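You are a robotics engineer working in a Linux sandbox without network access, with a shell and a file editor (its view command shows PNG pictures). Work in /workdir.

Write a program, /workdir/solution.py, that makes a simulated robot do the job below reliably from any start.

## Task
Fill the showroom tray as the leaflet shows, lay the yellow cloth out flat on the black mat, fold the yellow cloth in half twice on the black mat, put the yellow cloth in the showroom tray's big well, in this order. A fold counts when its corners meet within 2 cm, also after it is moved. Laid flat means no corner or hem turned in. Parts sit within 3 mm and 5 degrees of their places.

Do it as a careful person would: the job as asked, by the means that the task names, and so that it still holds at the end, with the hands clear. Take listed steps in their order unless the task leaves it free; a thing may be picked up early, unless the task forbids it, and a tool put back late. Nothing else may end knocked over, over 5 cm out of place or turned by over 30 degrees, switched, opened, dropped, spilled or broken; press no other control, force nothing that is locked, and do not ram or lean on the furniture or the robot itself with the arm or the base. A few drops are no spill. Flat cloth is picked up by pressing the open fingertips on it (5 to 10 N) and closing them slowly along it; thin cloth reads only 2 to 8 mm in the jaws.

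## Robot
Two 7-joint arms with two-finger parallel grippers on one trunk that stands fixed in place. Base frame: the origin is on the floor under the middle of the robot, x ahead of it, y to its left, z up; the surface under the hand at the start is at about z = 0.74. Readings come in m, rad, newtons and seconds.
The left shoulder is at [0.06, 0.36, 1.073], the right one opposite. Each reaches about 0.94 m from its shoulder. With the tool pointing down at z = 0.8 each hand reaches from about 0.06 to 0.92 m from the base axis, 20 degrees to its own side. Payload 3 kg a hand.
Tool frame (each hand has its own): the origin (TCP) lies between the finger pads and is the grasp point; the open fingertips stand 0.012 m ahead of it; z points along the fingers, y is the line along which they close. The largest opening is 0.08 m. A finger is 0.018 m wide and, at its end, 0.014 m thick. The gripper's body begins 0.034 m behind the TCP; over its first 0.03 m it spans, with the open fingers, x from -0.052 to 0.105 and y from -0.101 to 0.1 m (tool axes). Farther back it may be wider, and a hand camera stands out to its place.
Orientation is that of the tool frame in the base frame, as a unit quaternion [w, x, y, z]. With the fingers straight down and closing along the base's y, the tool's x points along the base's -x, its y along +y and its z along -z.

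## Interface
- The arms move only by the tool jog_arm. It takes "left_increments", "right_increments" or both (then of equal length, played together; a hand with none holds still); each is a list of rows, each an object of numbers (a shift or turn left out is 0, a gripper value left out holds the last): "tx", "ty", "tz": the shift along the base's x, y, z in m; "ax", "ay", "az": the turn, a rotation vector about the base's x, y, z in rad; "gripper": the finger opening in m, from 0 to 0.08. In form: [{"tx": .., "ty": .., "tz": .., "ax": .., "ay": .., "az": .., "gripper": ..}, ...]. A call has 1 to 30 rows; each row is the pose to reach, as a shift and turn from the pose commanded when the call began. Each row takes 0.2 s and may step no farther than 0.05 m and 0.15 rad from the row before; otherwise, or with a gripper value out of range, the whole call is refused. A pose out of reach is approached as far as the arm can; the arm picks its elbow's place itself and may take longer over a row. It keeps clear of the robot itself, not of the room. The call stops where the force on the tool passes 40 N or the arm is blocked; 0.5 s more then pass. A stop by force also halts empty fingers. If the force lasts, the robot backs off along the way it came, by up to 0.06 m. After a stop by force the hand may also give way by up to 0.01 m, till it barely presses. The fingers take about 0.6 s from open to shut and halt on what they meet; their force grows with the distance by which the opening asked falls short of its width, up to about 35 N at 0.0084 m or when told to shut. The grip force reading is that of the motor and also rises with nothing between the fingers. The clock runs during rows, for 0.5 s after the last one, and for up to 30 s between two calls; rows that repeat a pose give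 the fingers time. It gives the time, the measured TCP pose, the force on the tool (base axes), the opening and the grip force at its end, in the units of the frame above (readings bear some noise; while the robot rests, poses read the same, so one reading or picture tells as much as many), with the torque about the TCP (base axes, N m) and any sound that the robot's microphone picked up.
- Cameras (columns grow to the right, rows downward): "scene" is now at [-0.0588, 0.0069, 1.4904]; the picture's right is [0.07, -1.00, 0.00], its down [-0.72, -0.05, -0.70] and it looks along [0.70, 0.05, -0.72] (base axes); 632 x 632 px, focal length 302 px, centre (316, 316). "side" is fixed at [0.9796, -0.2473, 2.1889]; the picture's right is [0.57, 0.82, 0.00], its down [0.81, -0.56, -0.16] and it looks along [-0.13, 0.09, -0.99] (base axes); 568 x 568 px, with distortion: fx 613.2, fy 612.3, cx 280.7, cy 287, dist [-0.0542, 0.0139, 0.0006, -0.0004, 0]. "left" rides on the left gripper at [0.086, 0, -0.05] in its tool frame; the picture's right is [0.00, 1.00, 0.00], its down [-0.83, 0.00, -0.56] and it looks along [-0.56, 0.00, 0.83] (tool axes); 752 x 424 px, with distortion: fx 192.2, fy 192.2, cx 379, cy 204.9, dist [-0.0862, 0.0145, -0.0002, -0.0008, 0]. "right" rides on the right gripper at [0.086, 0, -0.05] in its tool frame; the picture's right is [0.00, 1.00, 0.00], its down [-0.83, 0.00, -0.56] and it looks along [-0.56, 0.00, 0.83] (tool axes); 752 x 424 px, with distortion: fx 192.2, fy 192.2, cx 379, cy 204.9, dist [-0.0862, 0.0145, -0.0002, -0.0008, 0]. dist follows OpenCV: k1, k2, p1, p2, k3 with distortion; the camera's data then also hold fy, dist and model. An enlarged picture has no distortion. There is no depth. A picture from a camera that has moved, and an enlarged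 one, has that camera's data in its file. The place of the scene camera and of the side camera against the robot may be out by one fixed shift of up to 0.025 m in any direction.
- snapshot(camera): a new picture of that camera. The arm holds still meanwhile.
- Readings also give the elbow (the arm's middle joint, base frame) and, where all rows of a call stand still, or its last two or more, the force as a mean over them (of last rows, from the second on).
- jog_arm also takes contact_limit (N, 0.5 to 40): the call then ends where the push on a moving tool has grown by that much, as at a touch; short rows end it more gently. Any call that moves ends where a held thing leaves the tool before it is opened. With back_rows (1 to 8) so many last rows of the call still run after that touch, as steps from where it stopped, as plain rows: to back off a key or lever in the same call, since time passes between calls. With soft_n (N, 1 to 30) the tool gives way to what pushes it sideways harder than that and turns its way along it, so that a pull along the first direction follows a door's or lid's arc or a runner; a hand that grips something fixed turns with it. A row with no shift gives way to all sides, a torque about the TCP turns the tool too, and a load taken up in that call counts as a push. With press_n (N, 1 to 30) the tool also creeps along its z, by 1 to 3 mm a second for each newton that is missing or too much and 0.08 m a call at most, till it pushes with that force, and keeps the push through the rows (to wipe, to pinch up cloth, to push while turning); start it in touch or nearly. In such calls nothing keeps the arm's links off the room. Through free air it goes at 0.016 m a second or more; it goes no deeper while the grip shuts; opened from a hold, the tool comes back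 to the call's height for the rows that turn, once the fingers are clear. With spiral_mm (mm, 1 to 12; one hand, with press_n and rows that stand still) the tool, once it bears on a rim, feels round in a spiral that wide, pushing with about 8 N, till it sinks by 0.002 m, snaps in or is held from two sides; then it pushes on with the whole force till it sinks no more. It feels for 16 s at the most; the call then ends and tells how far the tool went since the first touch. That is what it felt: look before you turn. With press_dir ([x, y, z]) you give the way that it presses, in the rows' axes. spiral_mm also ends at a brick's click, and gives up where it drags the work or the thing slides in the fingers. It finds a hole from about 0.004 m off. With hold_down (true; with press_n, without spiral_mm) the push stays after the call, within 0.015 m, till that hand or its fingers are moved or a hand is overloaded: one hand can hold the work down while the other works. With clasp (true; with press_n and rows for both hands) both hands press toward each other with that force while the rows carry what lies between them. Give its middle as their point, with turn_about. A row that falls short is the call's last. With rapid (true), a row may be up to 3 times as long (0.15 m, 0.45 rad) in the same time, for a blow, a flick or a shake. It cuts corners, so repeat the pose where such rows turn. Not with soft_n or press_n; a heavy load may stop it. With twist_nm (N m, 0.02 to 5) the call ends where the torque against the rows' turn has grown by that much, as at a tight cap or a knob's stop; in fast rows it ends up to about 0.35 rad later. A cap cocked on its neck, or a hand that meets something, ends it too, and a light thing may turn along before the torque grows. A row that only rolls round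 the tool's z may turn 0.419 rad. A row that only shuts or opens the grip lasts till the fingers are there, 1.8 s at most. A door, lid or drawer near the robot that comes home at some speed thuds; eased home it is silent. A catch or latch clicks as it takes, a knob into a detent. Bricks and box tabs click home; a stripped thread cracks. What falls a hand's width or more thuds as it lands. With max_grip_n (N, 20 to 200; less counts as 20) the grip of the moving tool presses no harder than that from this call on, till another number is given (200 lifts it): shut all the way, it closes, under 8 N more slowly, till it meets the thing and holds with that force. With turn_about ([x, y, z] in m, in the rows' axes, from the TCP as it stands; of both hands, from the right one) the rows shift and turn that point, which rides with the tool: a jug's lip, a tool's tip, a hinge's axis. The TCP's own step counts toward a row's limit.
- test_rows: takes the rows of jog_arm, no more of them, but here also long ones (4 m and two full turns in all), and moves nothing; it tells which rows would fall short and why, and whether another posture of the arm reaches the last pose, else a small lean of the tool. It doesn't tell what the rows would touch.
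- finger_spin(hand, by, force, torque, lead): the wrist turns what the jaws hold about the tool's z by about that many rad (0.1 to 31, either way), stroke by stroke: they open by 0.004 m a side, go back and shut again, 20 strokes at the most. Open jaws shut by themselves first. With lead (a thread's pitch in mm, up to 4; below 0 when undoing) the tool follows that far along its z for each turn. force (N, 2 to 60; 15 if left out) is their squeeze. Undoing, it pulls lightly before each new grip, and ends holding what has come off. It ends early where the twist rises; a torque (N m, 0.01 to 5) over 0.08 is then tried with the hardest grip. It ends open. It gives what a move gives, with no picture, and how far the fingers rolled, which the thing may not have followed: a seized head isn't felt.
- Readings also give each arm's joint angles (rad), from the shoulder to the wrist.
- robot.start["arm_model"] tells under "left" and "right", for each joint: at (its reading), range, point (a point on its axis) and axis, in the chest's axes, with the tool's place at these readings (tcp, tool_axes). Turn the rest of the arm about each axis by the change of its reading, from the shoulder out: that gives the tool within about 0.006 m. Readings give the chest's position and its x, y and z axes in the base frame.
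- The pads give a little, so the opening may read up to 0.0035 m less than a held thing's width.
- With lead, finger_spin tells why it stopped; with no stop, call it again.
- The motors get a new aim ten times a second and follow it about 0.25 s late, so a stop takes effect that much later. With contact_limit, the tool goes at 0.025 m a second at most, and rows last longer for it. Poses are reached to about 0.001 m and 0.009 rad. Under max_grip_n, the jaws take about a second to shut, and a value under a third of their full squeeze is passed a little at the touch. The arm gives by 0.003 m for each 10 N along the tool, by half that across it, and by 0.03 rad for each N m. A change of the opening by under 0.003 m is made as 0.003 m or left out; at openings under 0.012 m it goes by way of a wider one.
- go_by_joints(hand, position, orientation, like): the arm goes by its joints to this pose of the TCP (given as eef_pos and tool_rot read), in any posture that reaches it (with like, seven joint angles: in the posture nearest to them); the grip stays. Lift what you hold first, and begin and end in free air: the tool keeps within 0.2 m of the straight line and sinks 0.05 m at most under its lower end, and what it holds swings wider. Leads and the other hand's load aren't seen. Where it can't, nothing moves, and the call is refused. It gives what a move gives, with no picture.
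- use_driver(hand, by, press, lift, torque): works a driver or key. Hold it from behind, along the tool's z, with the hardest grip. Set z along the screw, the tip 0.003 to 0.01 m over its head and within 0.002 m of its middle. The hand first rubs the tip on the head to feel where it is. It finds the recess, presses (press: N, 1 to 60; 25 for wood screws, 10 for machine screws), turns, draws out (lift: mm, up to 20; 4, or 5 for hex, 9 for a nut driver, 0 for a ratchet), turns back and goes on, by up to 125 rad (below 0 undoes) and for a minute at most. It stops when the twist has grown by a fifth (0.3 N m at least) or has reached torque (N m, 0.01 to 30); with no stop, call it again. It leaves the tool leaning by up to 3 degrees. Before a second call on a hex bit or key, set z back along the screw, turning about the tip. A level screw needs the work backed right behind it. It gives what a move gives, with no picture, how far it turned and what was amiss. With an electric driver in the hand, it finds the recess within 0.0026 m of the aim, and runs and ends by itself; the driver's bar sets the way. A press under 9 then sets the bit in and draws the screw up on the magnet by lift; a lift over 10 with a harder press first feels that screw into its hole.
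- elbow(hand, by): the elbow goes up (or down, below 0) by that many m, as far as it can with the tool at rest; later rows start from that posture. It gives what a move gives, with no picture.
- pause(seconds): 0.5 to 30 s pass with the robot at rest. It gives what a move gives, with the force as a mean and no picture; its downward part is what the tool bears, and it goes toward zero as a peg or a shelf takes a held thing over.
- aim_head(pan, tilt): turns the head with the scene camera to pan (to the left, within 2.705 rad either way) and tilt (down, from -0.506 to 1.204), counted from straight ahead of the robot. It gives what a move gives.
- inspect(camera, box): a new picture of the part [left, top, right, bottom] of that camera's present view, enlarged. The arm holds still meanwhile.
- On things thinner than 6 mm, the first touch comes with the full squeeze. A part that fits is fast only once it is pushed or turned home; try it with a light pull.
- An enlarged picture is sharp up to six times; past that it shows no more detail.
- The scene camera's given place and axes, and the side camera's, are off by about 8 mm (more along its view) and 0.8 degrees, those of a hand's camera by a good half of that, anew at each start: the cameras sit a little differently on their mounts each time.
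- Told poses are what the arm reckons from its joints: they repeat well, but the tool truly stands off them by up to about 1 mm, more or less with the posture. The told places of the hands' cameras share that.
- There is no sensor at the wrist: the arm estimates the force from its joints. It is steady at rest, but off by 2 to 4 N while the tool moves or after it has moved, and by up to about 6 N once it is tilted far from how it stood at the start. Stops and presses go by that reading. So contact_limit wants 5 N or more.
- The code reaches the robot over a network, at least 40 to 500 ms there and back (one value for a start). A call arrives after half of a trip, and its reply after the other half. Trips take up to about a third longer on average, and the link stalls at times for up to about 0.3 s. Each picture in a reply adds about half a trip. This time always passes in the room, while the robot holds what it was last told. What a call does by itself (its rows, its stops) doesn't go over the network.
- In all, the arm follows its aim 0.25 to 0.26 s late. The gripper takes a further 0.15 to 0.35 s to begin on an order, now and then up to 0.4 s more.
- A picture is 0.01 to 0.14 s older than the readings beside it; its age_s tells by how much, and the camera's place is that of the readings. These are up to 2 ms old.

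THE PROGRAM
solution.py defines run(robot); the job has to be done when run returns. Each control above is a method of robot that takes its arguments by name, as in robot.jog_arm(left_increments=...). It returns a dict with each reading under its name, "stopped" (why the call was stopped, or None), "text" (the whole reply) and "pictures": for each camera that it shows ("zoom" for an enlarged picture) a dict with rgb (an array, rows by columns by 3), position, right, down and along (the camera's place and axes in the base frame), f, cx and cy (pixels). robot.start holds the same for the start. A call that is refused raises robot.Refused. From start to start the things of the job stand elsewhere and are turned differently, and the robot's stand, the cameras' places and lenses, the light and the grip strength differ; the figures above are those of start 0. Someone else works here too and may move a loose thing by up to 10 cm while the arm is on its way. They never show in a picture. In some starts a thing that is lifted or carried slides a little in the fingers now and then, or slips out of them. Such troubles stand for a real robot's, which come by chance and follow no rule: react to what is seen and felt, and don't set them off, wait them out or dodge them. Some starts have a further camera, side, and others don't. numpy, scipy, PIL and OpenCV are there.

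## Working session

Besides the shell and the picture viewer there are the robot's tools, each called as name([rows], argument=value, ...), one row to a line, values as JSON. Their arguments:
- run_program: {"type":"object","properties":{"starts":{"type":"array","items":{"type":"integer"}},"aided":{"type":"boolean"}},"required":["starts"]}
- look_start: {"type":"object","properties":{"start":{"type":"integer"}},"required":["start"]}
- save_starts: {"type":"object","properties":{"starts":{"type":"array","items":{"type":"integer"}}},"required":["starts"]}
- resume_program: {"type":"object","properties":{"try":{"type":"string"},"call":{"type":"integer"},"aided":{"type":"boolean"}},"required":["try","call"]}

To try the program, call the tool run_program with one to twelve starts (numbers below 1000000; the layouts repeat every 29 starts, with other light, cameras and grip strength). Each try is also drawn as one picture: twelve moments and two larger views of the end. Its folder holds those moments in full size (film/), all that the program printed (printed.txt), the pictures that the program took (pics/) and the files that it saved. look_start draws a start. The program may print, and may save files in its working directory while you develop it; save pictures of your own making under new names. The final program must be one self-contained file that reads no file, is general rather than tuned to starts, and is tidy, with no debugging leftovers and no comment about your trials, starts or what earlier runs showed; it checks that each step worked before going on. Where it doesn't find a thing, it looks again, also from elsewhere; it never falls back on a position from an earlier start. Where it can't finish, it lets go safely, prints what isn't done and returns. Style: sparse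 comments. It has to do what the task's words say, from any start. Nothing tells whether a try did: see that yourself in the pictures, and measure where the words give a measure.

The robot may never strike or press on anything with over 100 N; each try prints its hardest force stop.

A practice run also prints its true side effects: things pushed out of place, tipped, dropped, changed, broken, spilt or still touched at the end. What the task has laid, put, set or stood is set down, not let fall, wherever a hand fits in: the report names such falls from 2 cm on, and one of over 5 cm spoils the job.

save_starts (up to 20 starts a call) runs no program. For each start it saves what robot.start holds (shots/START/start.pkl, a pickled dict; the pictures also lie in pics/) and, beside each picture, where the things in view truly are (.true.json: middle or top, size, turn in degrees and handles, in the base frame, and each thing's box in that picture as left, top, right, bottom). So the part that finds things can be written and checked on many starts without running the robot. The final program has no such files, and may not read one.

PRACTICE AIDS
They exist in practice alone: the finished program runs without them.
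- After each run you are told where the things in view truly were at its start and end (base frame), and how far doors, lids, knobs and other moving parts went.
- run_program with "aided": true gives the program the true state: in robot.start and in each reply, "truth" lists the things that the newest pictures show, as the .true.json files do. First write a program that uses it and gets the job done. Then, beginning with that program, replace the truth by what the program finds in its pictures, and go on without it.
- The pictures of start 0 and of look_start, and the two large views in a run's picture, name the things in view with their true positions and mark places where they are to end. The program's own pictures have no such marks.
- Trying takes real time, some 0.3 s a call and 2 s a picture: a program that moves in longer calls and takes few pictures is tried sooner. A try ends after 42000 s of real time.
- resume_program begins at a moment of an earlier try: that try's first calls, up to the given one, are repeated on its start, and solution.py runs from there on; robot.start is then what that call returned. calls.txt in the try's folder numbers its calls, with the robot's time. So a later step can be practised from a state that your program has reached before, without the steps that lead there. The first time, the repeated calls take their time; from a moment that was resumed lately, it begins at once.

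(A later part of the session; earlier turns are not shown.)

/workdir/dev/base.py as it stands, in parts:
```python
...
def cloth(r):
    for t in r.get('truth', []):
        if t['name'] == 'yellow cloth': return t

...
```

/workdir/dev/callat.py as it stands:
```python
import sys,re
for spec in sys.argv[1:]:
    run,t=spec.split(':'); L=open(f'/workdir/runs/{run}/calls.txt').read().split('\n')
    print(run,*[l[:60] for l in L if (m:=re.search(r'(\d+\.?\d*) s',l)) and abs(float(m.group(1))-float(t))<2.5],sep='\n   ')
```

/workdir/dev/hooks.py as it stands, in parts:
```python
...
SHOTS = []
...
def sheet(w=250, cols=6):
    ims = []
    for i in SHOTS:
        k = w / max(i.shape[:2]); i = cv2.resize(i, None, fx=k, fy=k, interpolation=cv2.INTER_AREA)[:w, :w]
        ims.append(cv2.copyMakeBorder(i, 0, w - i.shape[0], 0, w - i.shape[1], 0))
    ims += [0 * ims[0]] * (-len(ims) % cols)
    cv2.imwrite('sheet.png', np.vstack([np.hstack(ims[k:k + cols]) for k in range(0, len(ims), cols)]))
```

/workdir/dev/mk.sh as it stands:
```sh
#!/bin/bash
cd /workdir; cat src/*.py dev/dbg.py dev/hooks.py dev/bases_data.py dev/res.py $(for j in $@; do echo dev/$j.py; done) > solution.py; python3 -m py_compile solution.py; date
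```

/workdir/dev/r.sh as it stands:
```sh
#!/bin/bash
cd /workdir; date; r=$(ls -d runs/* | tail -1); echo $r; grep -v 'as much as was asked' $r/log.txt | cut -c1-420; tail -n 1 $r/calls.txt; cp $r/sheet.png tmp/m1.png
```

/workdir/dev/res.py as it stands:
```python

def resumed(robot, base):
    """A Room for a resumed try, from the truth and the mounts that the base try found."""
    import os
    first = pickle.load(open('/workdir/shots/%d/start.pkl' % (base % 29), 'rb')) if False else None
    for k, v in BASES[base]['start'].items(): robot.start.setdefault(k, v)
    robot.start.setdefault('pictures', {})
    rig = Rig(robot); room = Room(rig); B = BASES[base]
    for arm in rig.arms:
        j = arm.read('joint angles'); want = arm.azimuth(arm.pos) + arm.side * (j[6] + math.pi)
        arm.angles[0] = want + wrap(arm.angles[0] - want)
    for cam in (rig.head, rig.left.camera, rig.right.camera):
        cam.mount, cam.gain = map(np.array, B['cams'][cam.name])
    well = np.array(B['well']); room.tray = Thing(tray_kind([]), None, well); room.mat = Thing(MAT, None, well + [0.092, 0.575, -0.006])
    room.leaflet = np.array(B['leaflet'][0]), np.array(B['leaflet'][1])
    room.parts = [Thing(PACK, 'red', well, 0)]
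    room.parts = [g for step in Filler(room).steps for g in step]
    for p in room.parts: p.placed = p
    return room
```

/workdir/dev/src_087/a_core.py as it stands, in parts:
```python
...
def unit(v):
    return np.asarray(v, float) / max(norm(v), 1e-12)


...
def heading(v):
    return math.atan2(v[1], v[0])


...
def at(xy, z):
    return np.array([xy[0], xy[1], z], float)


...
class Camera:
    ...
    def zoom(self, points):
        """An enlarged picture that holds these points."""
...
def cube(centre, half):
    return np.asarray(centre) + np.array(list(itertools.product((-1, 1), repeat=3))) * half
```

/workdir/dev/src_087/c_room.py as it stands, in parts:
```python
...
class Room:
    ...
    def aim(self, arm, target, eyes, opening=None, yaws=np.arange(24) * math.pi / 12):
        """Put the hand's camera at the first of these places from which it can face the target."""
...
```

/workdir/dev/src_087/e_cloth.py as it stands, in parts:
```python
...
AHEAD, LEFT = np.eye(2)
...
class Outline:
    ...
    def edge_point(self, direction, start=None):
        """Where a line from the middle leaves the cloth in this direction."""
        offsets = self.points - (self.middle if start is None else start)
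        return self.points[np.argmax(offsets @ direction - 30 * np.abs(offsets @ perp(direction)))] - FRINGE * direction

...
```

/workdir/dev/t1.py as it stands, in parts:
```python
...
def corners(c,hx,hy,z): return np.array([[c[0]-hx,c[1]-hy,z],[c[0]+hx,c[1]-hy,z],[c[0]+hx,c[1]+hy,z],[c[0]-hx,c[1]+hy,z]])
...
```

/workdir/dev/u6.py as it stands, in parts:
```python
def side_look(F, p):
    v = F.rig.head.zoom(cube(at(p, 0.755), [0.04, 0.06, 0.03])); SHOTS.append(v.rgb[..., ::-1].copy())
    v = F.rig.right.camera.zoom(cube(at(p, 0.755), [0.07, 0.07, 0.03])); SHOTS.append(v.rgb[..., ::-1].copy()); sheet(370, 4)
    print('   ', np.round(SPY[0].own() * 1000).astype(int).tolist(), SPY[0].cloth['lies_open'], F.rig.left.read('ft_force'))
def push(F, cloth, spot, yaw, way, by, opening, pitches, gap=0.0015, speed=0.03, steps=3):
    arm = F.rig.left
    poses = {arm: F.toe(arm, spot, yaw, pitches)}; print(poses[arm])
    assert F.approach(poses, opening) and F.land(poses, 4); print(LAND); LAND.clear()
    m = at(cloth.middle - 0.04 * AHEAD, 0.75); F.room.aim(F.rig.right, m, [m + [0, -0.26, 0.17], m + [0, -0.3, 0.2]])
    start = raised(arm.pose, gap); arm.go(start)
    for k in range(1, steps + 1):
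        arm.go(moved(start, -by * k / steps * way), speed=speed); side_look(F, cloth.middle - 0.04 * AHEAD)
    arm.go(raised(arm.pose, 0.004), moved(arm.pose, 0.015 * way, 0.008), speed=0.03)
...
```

View /workdir/tmp/m1.png

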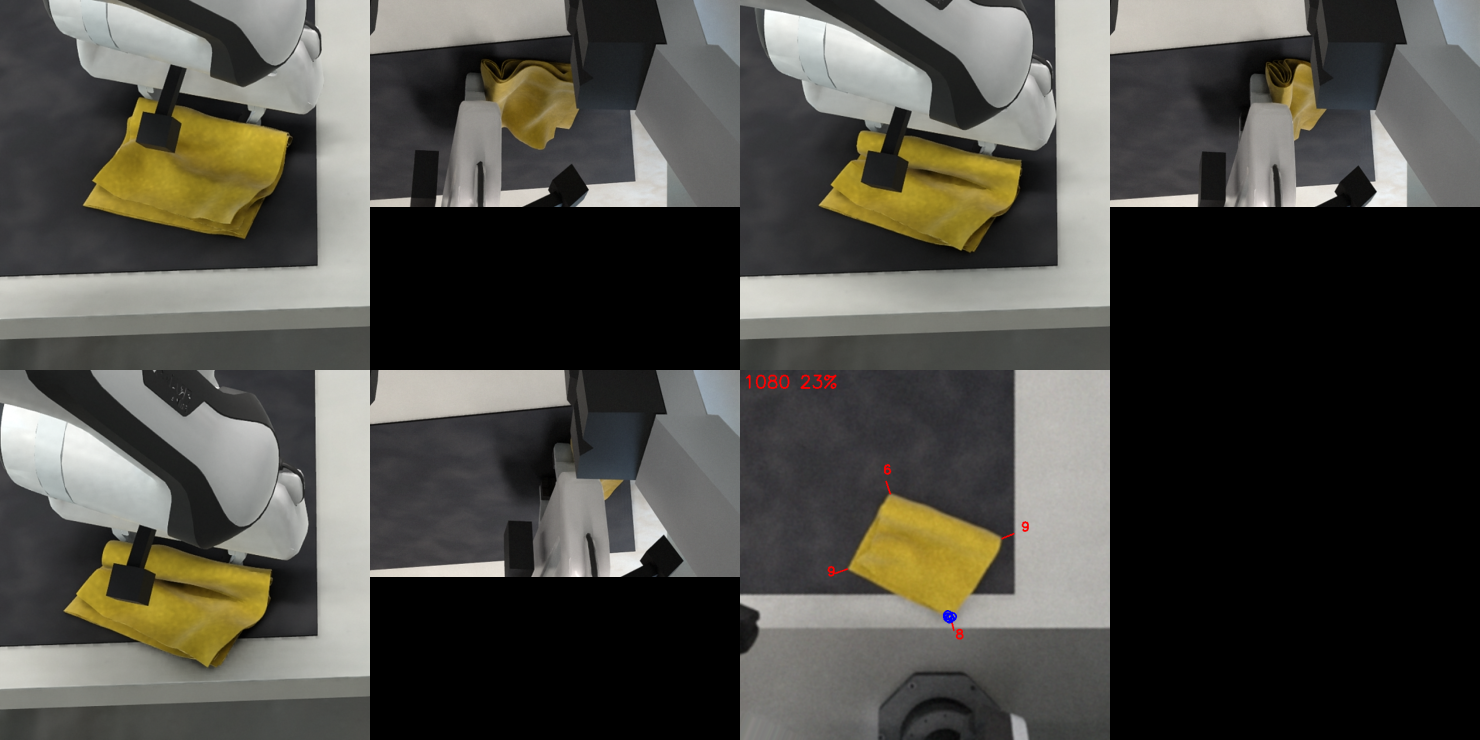

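```bash
cd /workdir && python3 - <<'EOF'
from dev.ed import sub
sub('dev/u6.py', ("    v = F.rig.right.camera.zoom(cube(at(p, 0.755), [0.07, 0.07, 0.03])); SHOTS.append(v.rgb[..., ::-1].copy()); sheet(370, 4)\n", "    sheet(370, 4)\n"),
 ("    m = at(cloth.middle - 0.04 * AHEAD, 0.75); F.room.aim(F.rig.right, m, [m + [0, -0.26, 0.17], m + [0, -0.3, 0.2]])\n", ""))
EOF
cat > dev/v.py <<'EOF'

def TEST(F, cloth):
    way = unit(cloth.ahead + AHEAD)
    push(F, cloth, cloth.edge_point(way) + 0.025 * way, heading(cloth.ahead) + math.pi, way, 0.135, 0.06, (-0.5,))
EOF
dev/mk.sh m_cloth u6 v
```

```text
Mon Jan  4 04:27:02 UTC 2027
```

resume_program(try="088_start164", call=499, aided=true)

```text
start 164: the program ran to its end; ended at 1081 s after 21 calls; force stops 0; side effects: none; picture: runs/091_start164/film.png
truly, at the start (base frame, m): small cleaner bottle middle [0.609, -0.029, 0.78], turned 157.0 degrees; round watch charger middle [0.826, -0.169, 0.746], turned 31.0 degrees; green watch head middle [0.708, -0.24, 0.745], turned -86.0 degrees; green strap pack middle [0.754, -0.155, 0.772], turned -38.0 degrees; round watch charger middle [0.689, -0.085, 0.746], turned -61.0 degrees; purple watch head middle [0.626, -0.103, 0.745], turned -92.0 degrees; purple strap pack middle [0.689, -0.153, 0.772], turned 107.0 degrees; round watch charger middle [0.552, -0.104, 0.746], turned 155.0 degrees; orange watch head middle [0.571, -0.171, 0.745], turned -92.0 degrees; orange strap pack middle [0.873, -0.111, 0.772], turned -171.0 degrees; round watch charger middle [0.816, -0.237, 0.746], turned 160.0 degrees; red watch head middle [0.648, -0.214, 0.745], turned 173.0 degrees; red strap pack middle [0.802, -0.061, 0.772], turned -152.0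 degrees; yellow cloth middle [0.71, 0.222, 0.761], its own corners [[0.738, 0.298, 0.743], [0.691, 0.224, 0.743], [0.661, 0.117, 0.743], [0.657, 0.27, 0.743]], 27% lying open; black mat top [0.73, 0.19, 0.742], turned -90.0 degrees; showroom tray's big well top [0.638, -0.385, 0.748], turned -90.0 degrees
truly, at the end (base frame, m): small cleaner bottle middle [0.847, -0.526, 0.788], turned 157.0 degrees; round watch charger middle [0.848, -0.475, 0.754], turned -133.0 degrees; green watch head middle [0.771, -0.331, 0.753], turned -90.0 degrees; green strap pack middle [0.573, -0.52, 0.78], turned -91.0 degrees; round watch charger middle [0.847, -0.425, 0.754], turned -60.0 degrees; purple watch head middle [0.77, -0.394, 0.753], turned -90.0 degrees; purple strap pack middle [0.619, -0.52, 0.78], turned 90.0 degrees; round watch charger middle [0.848, -0.376, 0.754], turned 124.0 degrees; orange watch head middle [0.769, -0.456, 0.753], turned -90.0 degrees; orange strap pack middle [0.662, -0.52, 0.78], turned 90.0 degrees; round watch charger middle [0.848, -0.324, 0.754], turned -170.0 degrees; red watch head middle [0.77, -0.518, 0.753], turned -91.0 degrees; red strap pack middle [0.706, -0.52, 0.78], turned 90.0 degrees; yellow cloth middle [0.585, 0.121, 0.747], its own corners [[0.509, 0.092, 0.759], [0.51, 0.086, 0.748], [0.506, 0.084, 0.744], [0.506, 0.083, 0.741]], 24% lying open; black mat top [0.73, 0.19, 0.742], turned -90.0 degrees; showroom tray's big well top [0.638, -0.385, 0.748], turned -90.0 degrees
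done
```

```bash
cd /workdir && dev/r.sh
```

```text
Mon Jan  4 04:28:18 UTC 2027
runs/091_start164
1045 LOOK f2 28% at [664 109] sides [140 141 139 138] diag [195 199] dent 1 bulge 7 | open 0.27 gaps [13  6  7 25 18 12] top 0.772 [[588, 77, 764], [586, 71, 753], [582, 68, 750], [580, 67, 743]]
[ 0.7608  0.0944  0.7576  2.8475 -0.5     0.    ]
['4:5.2/-0.6']
    [[581, 76, 759], [581, 71, 750], [577, 69, 746], [576, 68, 743]] 0.24 [3.5, 0.5, -1.5]
    [[552, 82, 758], [555, 76, 749], [551, 74, 745], [551, 73, 743]] 0.2 [2.1, 0.4, -1.0]
    [[506, 92, 755], [509, 86, 747], [506, 84, 742], [506, 83, 741]] 0.21 [2.9, 0.6, -1.0]
1081 LOOK f2 25% at [587 121] sides [124 140 122 138] diag [180 192] dent 1 bulge 8 | open 0.24 gaps [13  6  3 20 17  9] top 0.768 [[509, 92, 759], [510, 86, 748], [506, 84, 744], [506, 83, 741]]
520 1080.9 s inspect
```

View /workdir/tmp/m1.png

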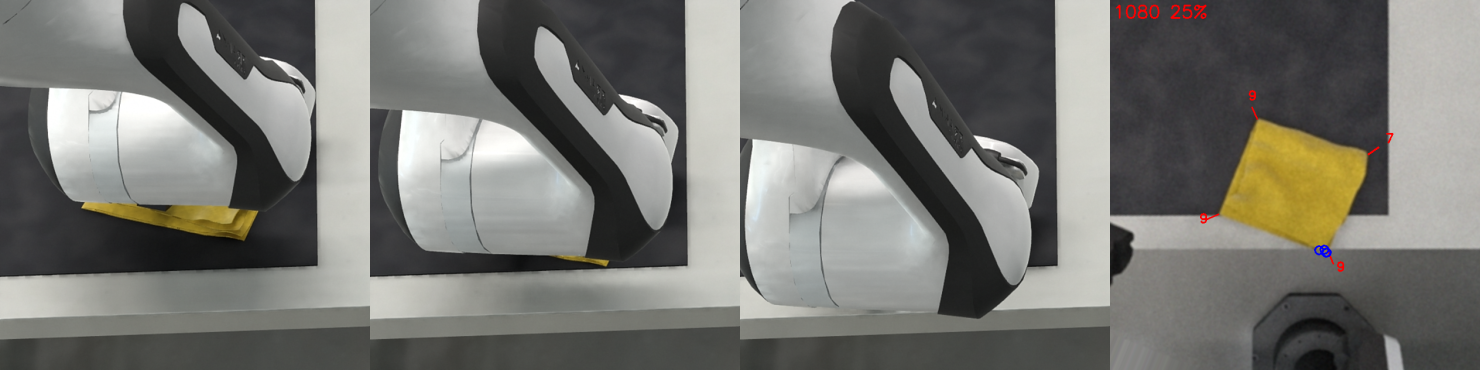

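```bash
cd /workdir && cat > dev/v.py <<'EOF'

def TEST(F, cloth):
    way = unit(cloth.corners[2] - cloth.middle)
    push(F, cloth, cloth.corners[2] - 0.002 * way, heading(way) + math.pi, way, 0.14, 0.06, (-0.2,))
EOF
dev/mk.sh m_cloth u6 v
```

```text
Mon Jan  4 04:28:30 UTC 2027
```

resume_program(try="088_start164", call=499, aided=true)

```text
start 164: the program ran to its end; ended at 1082 s after 21 calls; force stops 0; side effects: none; picture: runs/092_start164/film.png
truly, at the start (base frame, m): small cleaner bottle middle [0.609, -0.029, 0.78], turned 157.0 degrees; round watch charger middle [0.826, -0.169, 0.746], turned 31.0 degrees; green watch head middle [0.708, -0.24, 0.745], turned -86.0 degrees; green strap pack middle [0.754, -0.155, 0.772], turned -38.0 degrees; round watch charger middle [0.689, -0.085, 0.746], turned -61.0 degrees; purple watch head middle [0.626, -0.103, 0.745], turned -92.0 degrees; purple strap pack middle [0.689, -0.153, 0.772], turned 107.0 degrees; round watch charger middle [0.552, -0.104, 0.746], turned 155.0 degrees; orange watch head middle [0.571, -0.171, 0.745], turned -92.0 degrees; orange strap pack middle [0.873, -0.111, 0.772], turned -171.0 degrees; round watch charger middle [0.816, -0.237, 0.746], turned 160.0 degrees; red watch head middle [0.648, -0.214, 0.745], turned 173.0 degrees; red strap pack middle [0.802, -0.061, 0.772], turned -152.0 degrees; yellow cloth middle [0.71, 0.222, 0.761], its own corners [[0.738, 0.298, 0.743], [0.691, 0.224, 0.743], [0.661, 0.117, 0.743], [0.657, 0.27, 0.743]], 27% lying open; black mat top [0.73, 0.19, 0.742], turned -90.0 degrees; showroom tray's big well top [0.638, -0.385, 0.748], turned -90.0 degrees
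truly, at the end (base frame, m): small cleaner bottle middle [0.847, -0.526, 0.788], turned 157.0 degrees; round watch charger middle [0.848, -0.475, 0.754], turned -133.0 degrees; green watch head middle [0.771, -0.331, 0.753], turned -90.0 degrees; green strap pack middle [0.573, -0.52, 0.78], turned -91.0 degrees; round watch charger middle [0.847, -0.425, 0.754], turned -60.0 degrees; purple watch head middle [0.77, -0.394, 0.753], turned -90.0 degrees; purple strap pack middle [0.619, -0.52, 0.78], turned 90.0 degrees; round watch charger middle [0.848, -0.376, 0.754], turned 124.0 degrees; orange watch head middle [0.769, -0.456, 0.753], turned -90.0 degrees; orange strap pack middle [0.662, -0.52, 0.78], turned 90.0 degrees; round watch charger middle [0.848, -0.324, 0.754], turned -170.0 degrees; red watch head middle [0.77, -0.518, 0.753], turned -91.0 degrees; red strap pack middle [0.706, -0.52, 0.78], turned 90.0 degrees; yellow cloth middle [0.594, 0.076, 0.749], its own corners [[0.515, 0.051, 0.76], [0.517, 0.048, 0.747], [0.513, 0.048, 0.743], [0.516, 0.05, 0.741]], 23% lying open; black mat top [0.73, 0.19, 0.742], turned -90.0 degrees; showroom tray's big well top [0.638, -0.385, 0.748], turned -90.0 degrees
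done
```

```bash
cd /workdir && dev/r.sh
```

```text
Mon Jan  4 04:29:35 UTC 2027
runs/092_start164
1045 LOOK f2 28% at [664 109] sides [137 142 138 140] diag [195 199] dent 1 bulge 6 | open 0.27 gaps [13  6  7 25 18 12] top 0.772 [[588, 77, 764], [586, 71, 753], [582, 68, 750], [580, 67, 743]]
[ 0.7545  0.1585  0.7563  3.6424 -0.2     0.    ]
['4:5.6/-0.5']
    [[585, 75, 764], [584, 70, 751], [580, 68, 748], [579, 67, 743]] 0.25 [2.6, 1.0, 0.3]
    [[559, 69, 764], [559, 64, 750], [556, 64, 745], [558, 65, 743]] 0.21 [3.0, 0.0, -0.3]
    [[514, 51, 760], [516, 48, 746], [513, 48, 742], [516, 50, 741]] 0.21 [3.1, 0.2, -0.8]
1082 LOOK f2 24% at [596  73] sides [133 133 112 140] diag [171 194] dent 13 bulge 11 | open 0.23 gaps [13  6  4 19 17  6] top 0.779 [[515, 51, 760], [517, 48, 747], [513, 48, 743], [516, 50, 741]]
520 1081.9 s inspect
```

View /workdir/tmp/m1.png

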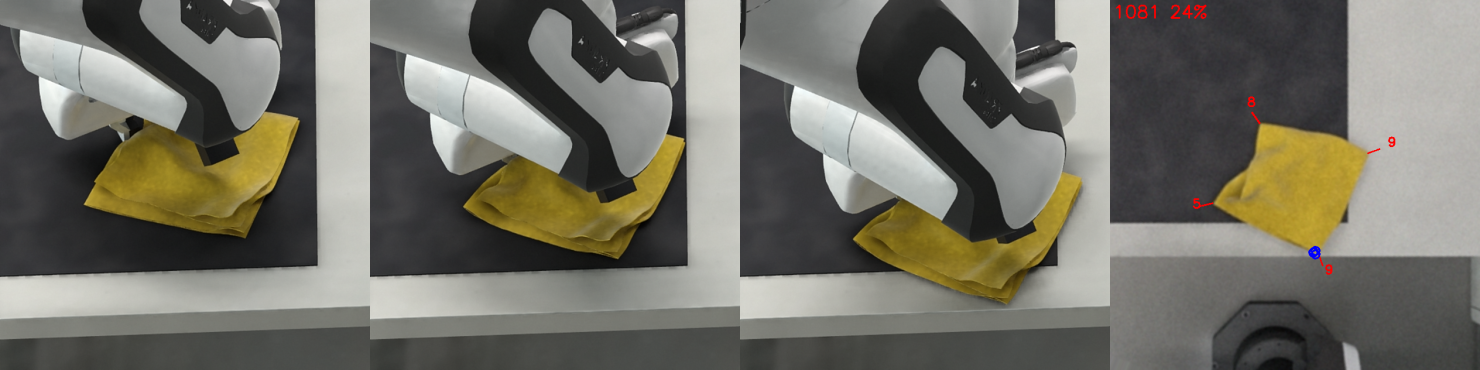

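```bash
cd /workdir && cat > dev/v.py <<'EOF'

def TEST(F, cloth):
    way = unit(cloth.ahead + AHEAD)
    push(F, cloth, cloth.edge_point(way) + 0.03 * way, heading(cloth.ahead), way, 0.165, 0.07, (0.65,))
EOF
dev/mk.sh m_cloth u6 v
```

```text
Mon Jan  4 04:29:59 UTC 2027
```

resume_program(try="088_start164", call=499, aided=true)

```text
start 164: the program ran to its end; ended at 1073 s after 21 calls; force stops 0; side effects: none; picture: runs/093_start164/film.png
truly, at the start (base frame, m): small cleaner bottle middle [0.609, -0.029, 0.78], turned 157.0 degrees; round watch charger middle [0.826, -0.169, 0.746], turned 31.0 degrees; green watch head middle [0.708, -0.24, 0.745], turned -86.0 degrees; green strap pack middle [0.754, -0.155, 0.772], turned -38.0 degrees; round watch charger middle [0.689, -0.085, 0.746], turned -61.0 degrees; purple watch head middle [0.626, -0.103, 0.745], turned -92.0 degrees; purple strap pack middle [0.689, -0.153, 0.772], turned 107.0 degrees; round watch charger middle [0.552, -0.104, 0.746], turned 155.0 degrees; orange watch head middle [0.571, -0.171, 0.745], turned -92.0 degrees; orange strap pack middle [0.873, -0.111, 0.772], turned -171.0 degrees; round watch charger middle [0.816, -0.237, 0.746], turned 160.0 degrees; red watch head middle [0.648, -0.214, 0.745], turned 173.0 degrees; red strap pack middle [0.802, -0.061, 0.772], turned -152.0 degrees; yellow cloth middle [0.71, 0.222, 0.761], its own corners [[0.738, 0.298, 0.743], [0.691, 0.224, 0.743], [0.661, 0.117, 0.743], [0.657, 0.27, 0.743]], 27% lying open; black mat top [0.73, 0.19, 0.742], turned -90.0 degrees; showroom tray's big well top [0.638, -0.385, 0.748], turned -90.0 degrees
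truly, at the end (base frame, m): small cleaner bottle middle [0.847, -0.526, 0.788], turned 157.0 degrees; round watch charger middle [0.848, -0.475, 0.754], turned -133.0 degrees; green watch head middle [0.771, -0.331, 0.753], turned -90.0 degrees; green strap pack middle [0.573, -0.52, 0.78], turned -91.0 degrees; round watch charger middle [0.847, -0.425, 0.754], turned -60.0 degrees; purple watch head middle [0.77, -0.394, 0.753], turned -90.0 degrees; purple strap pack middle [0.619, -0.52, 0.78], turned 90.0 degrees; round watch charger middle [0.848, -0.376, 0.754], turned 124.0 degrees; orange watch head middle [0.769, -0.456, 0.753], turned -90.0 degrees; orange strap pack middle [0.662, -0.52, 0.78], turned 90.0 degrees; round watch charger middle [0.848, -0.324, 0.754], turned -170.0 degrees; red watch head middle [0.77, -0.518, 0.753], turned -91.0 degrees; red strap pack middle [0.706, -0.52, 0.78], turned 90.0 degrees; yellow cloth middle [0.544, 0.12, 0.743], its own corners [[0.475, 0.071, 0.721], [0.492, 0.067, 0.717], [0.493, 0.071, 0.714], [0.499, 0.069, 0.712]], 24% lying open; black mat top [0.73, 0.19, 0.742], turned -90.0 degrees; showroom tray's big well top [0.638, -0.385, 0.748], turned -90.0 degrees
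done
```

```bash
cd /workdir && dev/r.sh
```

```text
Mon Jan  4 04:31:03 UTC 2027
runs/093_start164
1045 LOOK f2 28% at [664 109] sides [140 141 139 138] diag [195 199] dent 1 bulge 7 | open 0.27 gaps [13  6  7 25 18 12] top 0.772 [[588, 77, 764], [586, 71, 753], [582, 68, 750], [580, 67, 743]]
[ 0.7636  0.0944  0.7578 -0.2941  0.65    0.    ]
['4:4.2/-0.8']
    [[570, 79, 758], [572, 74, 749], [569, 71, 744], [569, 70, 743]] 0.24 [3.5, 0.0, -0.6]
    [[530, 69, 753], [536, 65, 748], [534, 63, 743], [534, 61, 741]] 0.22 [3.1, 0.6, -0.8]
    [[476, 71, 720], [492, 67, 717], [494, 71, 713], [500, 69, 712]] 0.23 [3.5, 0.7, -1.6]
1072 LOOK f2 25% at [547 122] sides [120 139 120 133] diag [177 186] dent 0 bulge 11 | open 0.24 gaps [18  5  7 26 19  9] top 0.761 [[475, 71, 721], [492, 67, 717], [493, 71, 714], [499, 69, 712]]
520 1072.3 s inspect
```

View /workdir/tmp/m1.png

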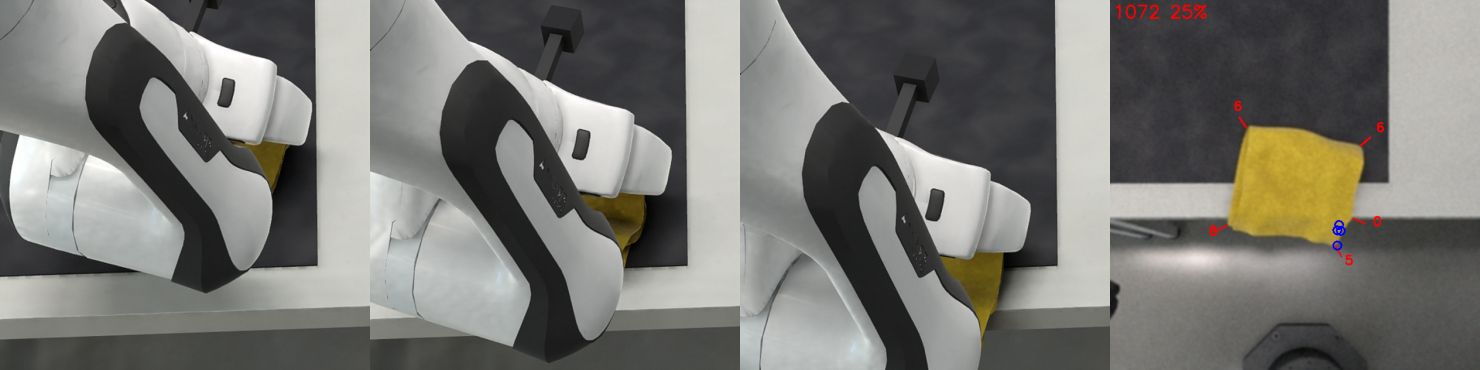

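```bash
cd /workdir && grep -h 'LOOK f2' runs/082_*/log.txt | sed -E 's/ LOOK f2//; s/top.*//' | awk '{print}' | cut -c1-140; sed -n '/^1390 LOOK/,/^1417 LOOK/p' runs/088_start160/log.txt | cut -c1-330; grep -B4 -A2 'passed its limit' runs/088_start164/log.txt | cut -c1-330; python3 dev/callat.py 088_start160:1403 088_start160:1406 088_start164:736
```

```text
735 28% at [668 174] sides [152 140 132 127] diag [191 198] dent 3 bulge 11 | open 0.25 gaps [13 13  6 17 21 11] 
761 27% at [567 197] sides [148 141 120 130] diag [187 193] dent 3 bulge 13 | open 0.25 gaps [13 15  8 16 23 12] 
814 25% at [ 642 -344] sides [126 144 123 118] diag [175 185] dent 3 bulge 12 | open 0.24 gaps [11 14  9 17 24  7] 
1111 28% at [738 171] sides [149 131 121 135] diag [189 189] dent 1 bulge 16 | open 0.26 gaps [15 17 30 24 20 16] 
1140 26% at [636 194] sides [120 143 117 136] diag [184 182] dent 1 bulge 13 | open 0.24 gaps [13 16 36 29 14 24] 
1164 26% at [616 198] sides [132 137 113 130] diag [182 180] dent 1 bulge 12 | open 0.24 gaps [12 17 37 29 16 25] 
1228 23% at [ 699 -352] sides [139 109 112 120] diag [184 154] dent 28 bulge 28 | open 0.21 gaps [ 12  20 168 160  19 150] 
868 30% at [747 106] sides [153 142 142 124] diag [197 200] dent 2 bulge 11 | open 0.26 gaps [12 20 11  3  9  9] 
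870 29% at [746 106] sides [152 141 141 124] diag [196 199] dent 1 bulge 11 | open 0.26 gaps [12 20 11  3  9  9] 
871 29% at [746 106] sides [151 142 140 125] diag [196 199] dent 0 bulge 10 | open 0.26 gaps [12 20 11  3  9  9] 
872 29% at [746 106] sides [151 143 140 124] diag [195 199] dent 1 bulge 11 | open 0.26 gaps [12 20 11  3  9  9] 
874 29% at [746 107] sides [150 141 140 126] diag [195 199] dent 0 bulge 10 | open 0.26 gaps [12 20 11  3  9  9] 
875 29% at [746 106] sides [150 141 141 126] diag [195 199] dent 0 bulge 10 | open 0.26 gaps [12 20 11  3  9  9] 
1511 28% at [722 106] sides [156 143 127 127] diag [190 200] dent 4 bulge 15 | open 0.26 gaps [ 8 20 21 10 26  5] 
1540 27% at [626 130] sides [155 141 119 126] diag [184 196] dent 7 bulge 17 | open 0.25 gaps [ 8 20 20 10 26  4] 
1566 27% at [620 132] sides [155 138 121 126] diag [184 196] dent 6 bulge 17 | open 0.25 gaps [ 8 20 19 10 27  4] 
1624 26% at [ 692 -448] sides [140 149 130 119] diag [181 199] dent 3 bulge 9 | open 0.25 gaps [ 5 21 18  9 26  4] 
882 28% at [686 231] sides [142 142 132 138] diag [199 193] dent 2 bulge 10 | open 0.26 gaps [19 24 14  7 13 14] 
917 27% at [567 263] sides [143 143 126 134] diag [194 191] dent 2 bulge 7 | open 0.26 gaps [21 24 17  5 18 16] 
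975 27% at [ 645 -287] sides [135 139 135 124] diag [185 192] dent 0 bulge 7 | open 0.26 gaps [23 25 16  3 16 19] 
1033 30% at [661 106] sides [153 137 125 133] diag [189 197] dent 0 bulge 13 | open 0.26 gaps [32 40 16  6 15 30] 
1072 29% at [575 128] sides [146 139 125 136] diag [187 198] dent 0 bulge 12 | open 0.26 gaps [34 41 15  6 17 33] 
1099 28% at [567 130] sides [136 137 122 140] diag [182 196] dent 0 bulge 12 | open 0.26 gaps [34 41 17  8 21 32] 
1126 28% at [561 131] sides [134 139 123 136] diag [182 195] dent 0 bulge 12 | open 0.26 gaps [33 40 19  8 24 32] 
1184 27% at [ 647 -388] sides [143 137 134 119] diag [181 195] dent 3 bulge 13 | open 0.26 gaps [33 37 14  4 13 31] 
808 29% at [735 126] sides [140 141 130 136] diag [190 197] dent 1 bulge 9 | open 0.26 gaps [16 12  5  3  6 14] 
837 28% at [631 152] sides [140 141 124 135] diag [186 195] dent 1 bulge 9 | open 0.25 gaps [14  9  7  4  9 12] 
863 28% at [619 156] sides [138 143 125 134] diag [185 196] dent 1 bulge 9 | open 0.25 gaps [14 11  7  4  9 13] 
919 27% at [ 691 -391] sides [139 140 127 128] diag [179 198] dent 0 bulge 8 | open 0.26 gaps [13  4  8  2  9 11] 
1104 28% at [687 266] sides [144 137 129 143] diag [198 192] dent 2 bulge 9 | open 0.27 gaps [22 20 13  9 11 21] 
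1132 28% at [562 294] sides [140 135 122 140] diag [191 187] dent 1 bulge 10 | open 0.26 gaps [22 20 13  9 13 20] 
1228 16% at [611  23] sides [166  28 130 101] diag [164 149] dent 0 bulge 27 | open 0.17 gaps [34 24 21  4 20 32] 
1806 30% at [677 284] sides [133 142 136 140] diag [194 196] dent 1 bulge 20 | open 0.28 gaps [ 3  2 39 39  2 41] 
1833 28% at [564 310] sides [133 139 119 144] diag [187 191] dent 2 bulge 23 | open 0.26 gaps [ 3  3 39 41  2 42] 
1732 27% at [684 166] sides [136 141 125 136] diag [184 197] dent -0 bulge 9 | open 0.25 gaps [10 16  4  4  6 14] 
1767 25% at [582 192] sides [140 142 101 137] diag [175 191] dent 3 bulge 11 | open 0.23 gaps [11 16  4  3  5 13] 
2048 28% at [688 171] sides [137 140 131 134] diag [189 194] dent 0 bulge 11 | open 0.26 gaps [11 14  2 15 15 15] 
2076 27% at [564 203] sides [142 137 122 126] diag [181 192] dent 0 bulge 13 | open 0.26 gaps [19 15  8 18 21 19] 
2133 27% at [ 645 -341] sides [135 147 126 122] diag [179 194] dent 0 bulge 11 | open 0.26 gaps [18 12  7 21 21 17] 
1390 LOOK f0 102% at [698 306] sides [269 265 275 265] diag [381 378] dent 2 bulge 7 | open 0.96 gaps [266 269 267 273 380 380] top 0.749
1390  > fold_once
1390  > move [-0.022  0.001]
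   [1405.5] stopped in row 9 (left hand): the force on the tool passed its limit at 57 N (the readings are from after the stop); the commanded pose is now the measured one
1417 LOOK f0 102% at [675 308] sides [267 264 273 264] diag [378 377] dent 1 bulge 10 | open 0.96 gaps [264 270 269 273 381 380] top 0.749
    pinched 0.0019 | 6:5.8/0.7
722 LOOK f0 46% at [648  82] sides [ 57 320   5 335] diag [335 321] dent 6 bulge 117 | open 0.42 gaps [249 255 163 147  25 337] top 0.772
722  > spread
722   pair 1.54 [0.642  0.2396] [0.58   0.0321] -1.0 [ 0. -0.]
   [738.1] stopped in row 7 (left hand): the force on the tool passed its limit at 40 N (the readings are from after the stop); the commanded pose is now the measured one
    pinched 0.0022 0.0099 | 7:6.3/0.6,5.9/1.4
   [746.5] stopped in row 4 (left hand): the force on the tool changed by as much as was asked; the commanded pose now lies on the row's line, as far along as the tool got
088_start160
   634 1400.6 s jog_arm
   635 1402.5 s jog_arm
088_start160
   636 1405.5 s jog_arm
   637 1407.1 s jog_arm
088_start164
   373 733.6 s jog_arm
   374 735.4 s jog_arm
   375 738.1 s jog_arm
```

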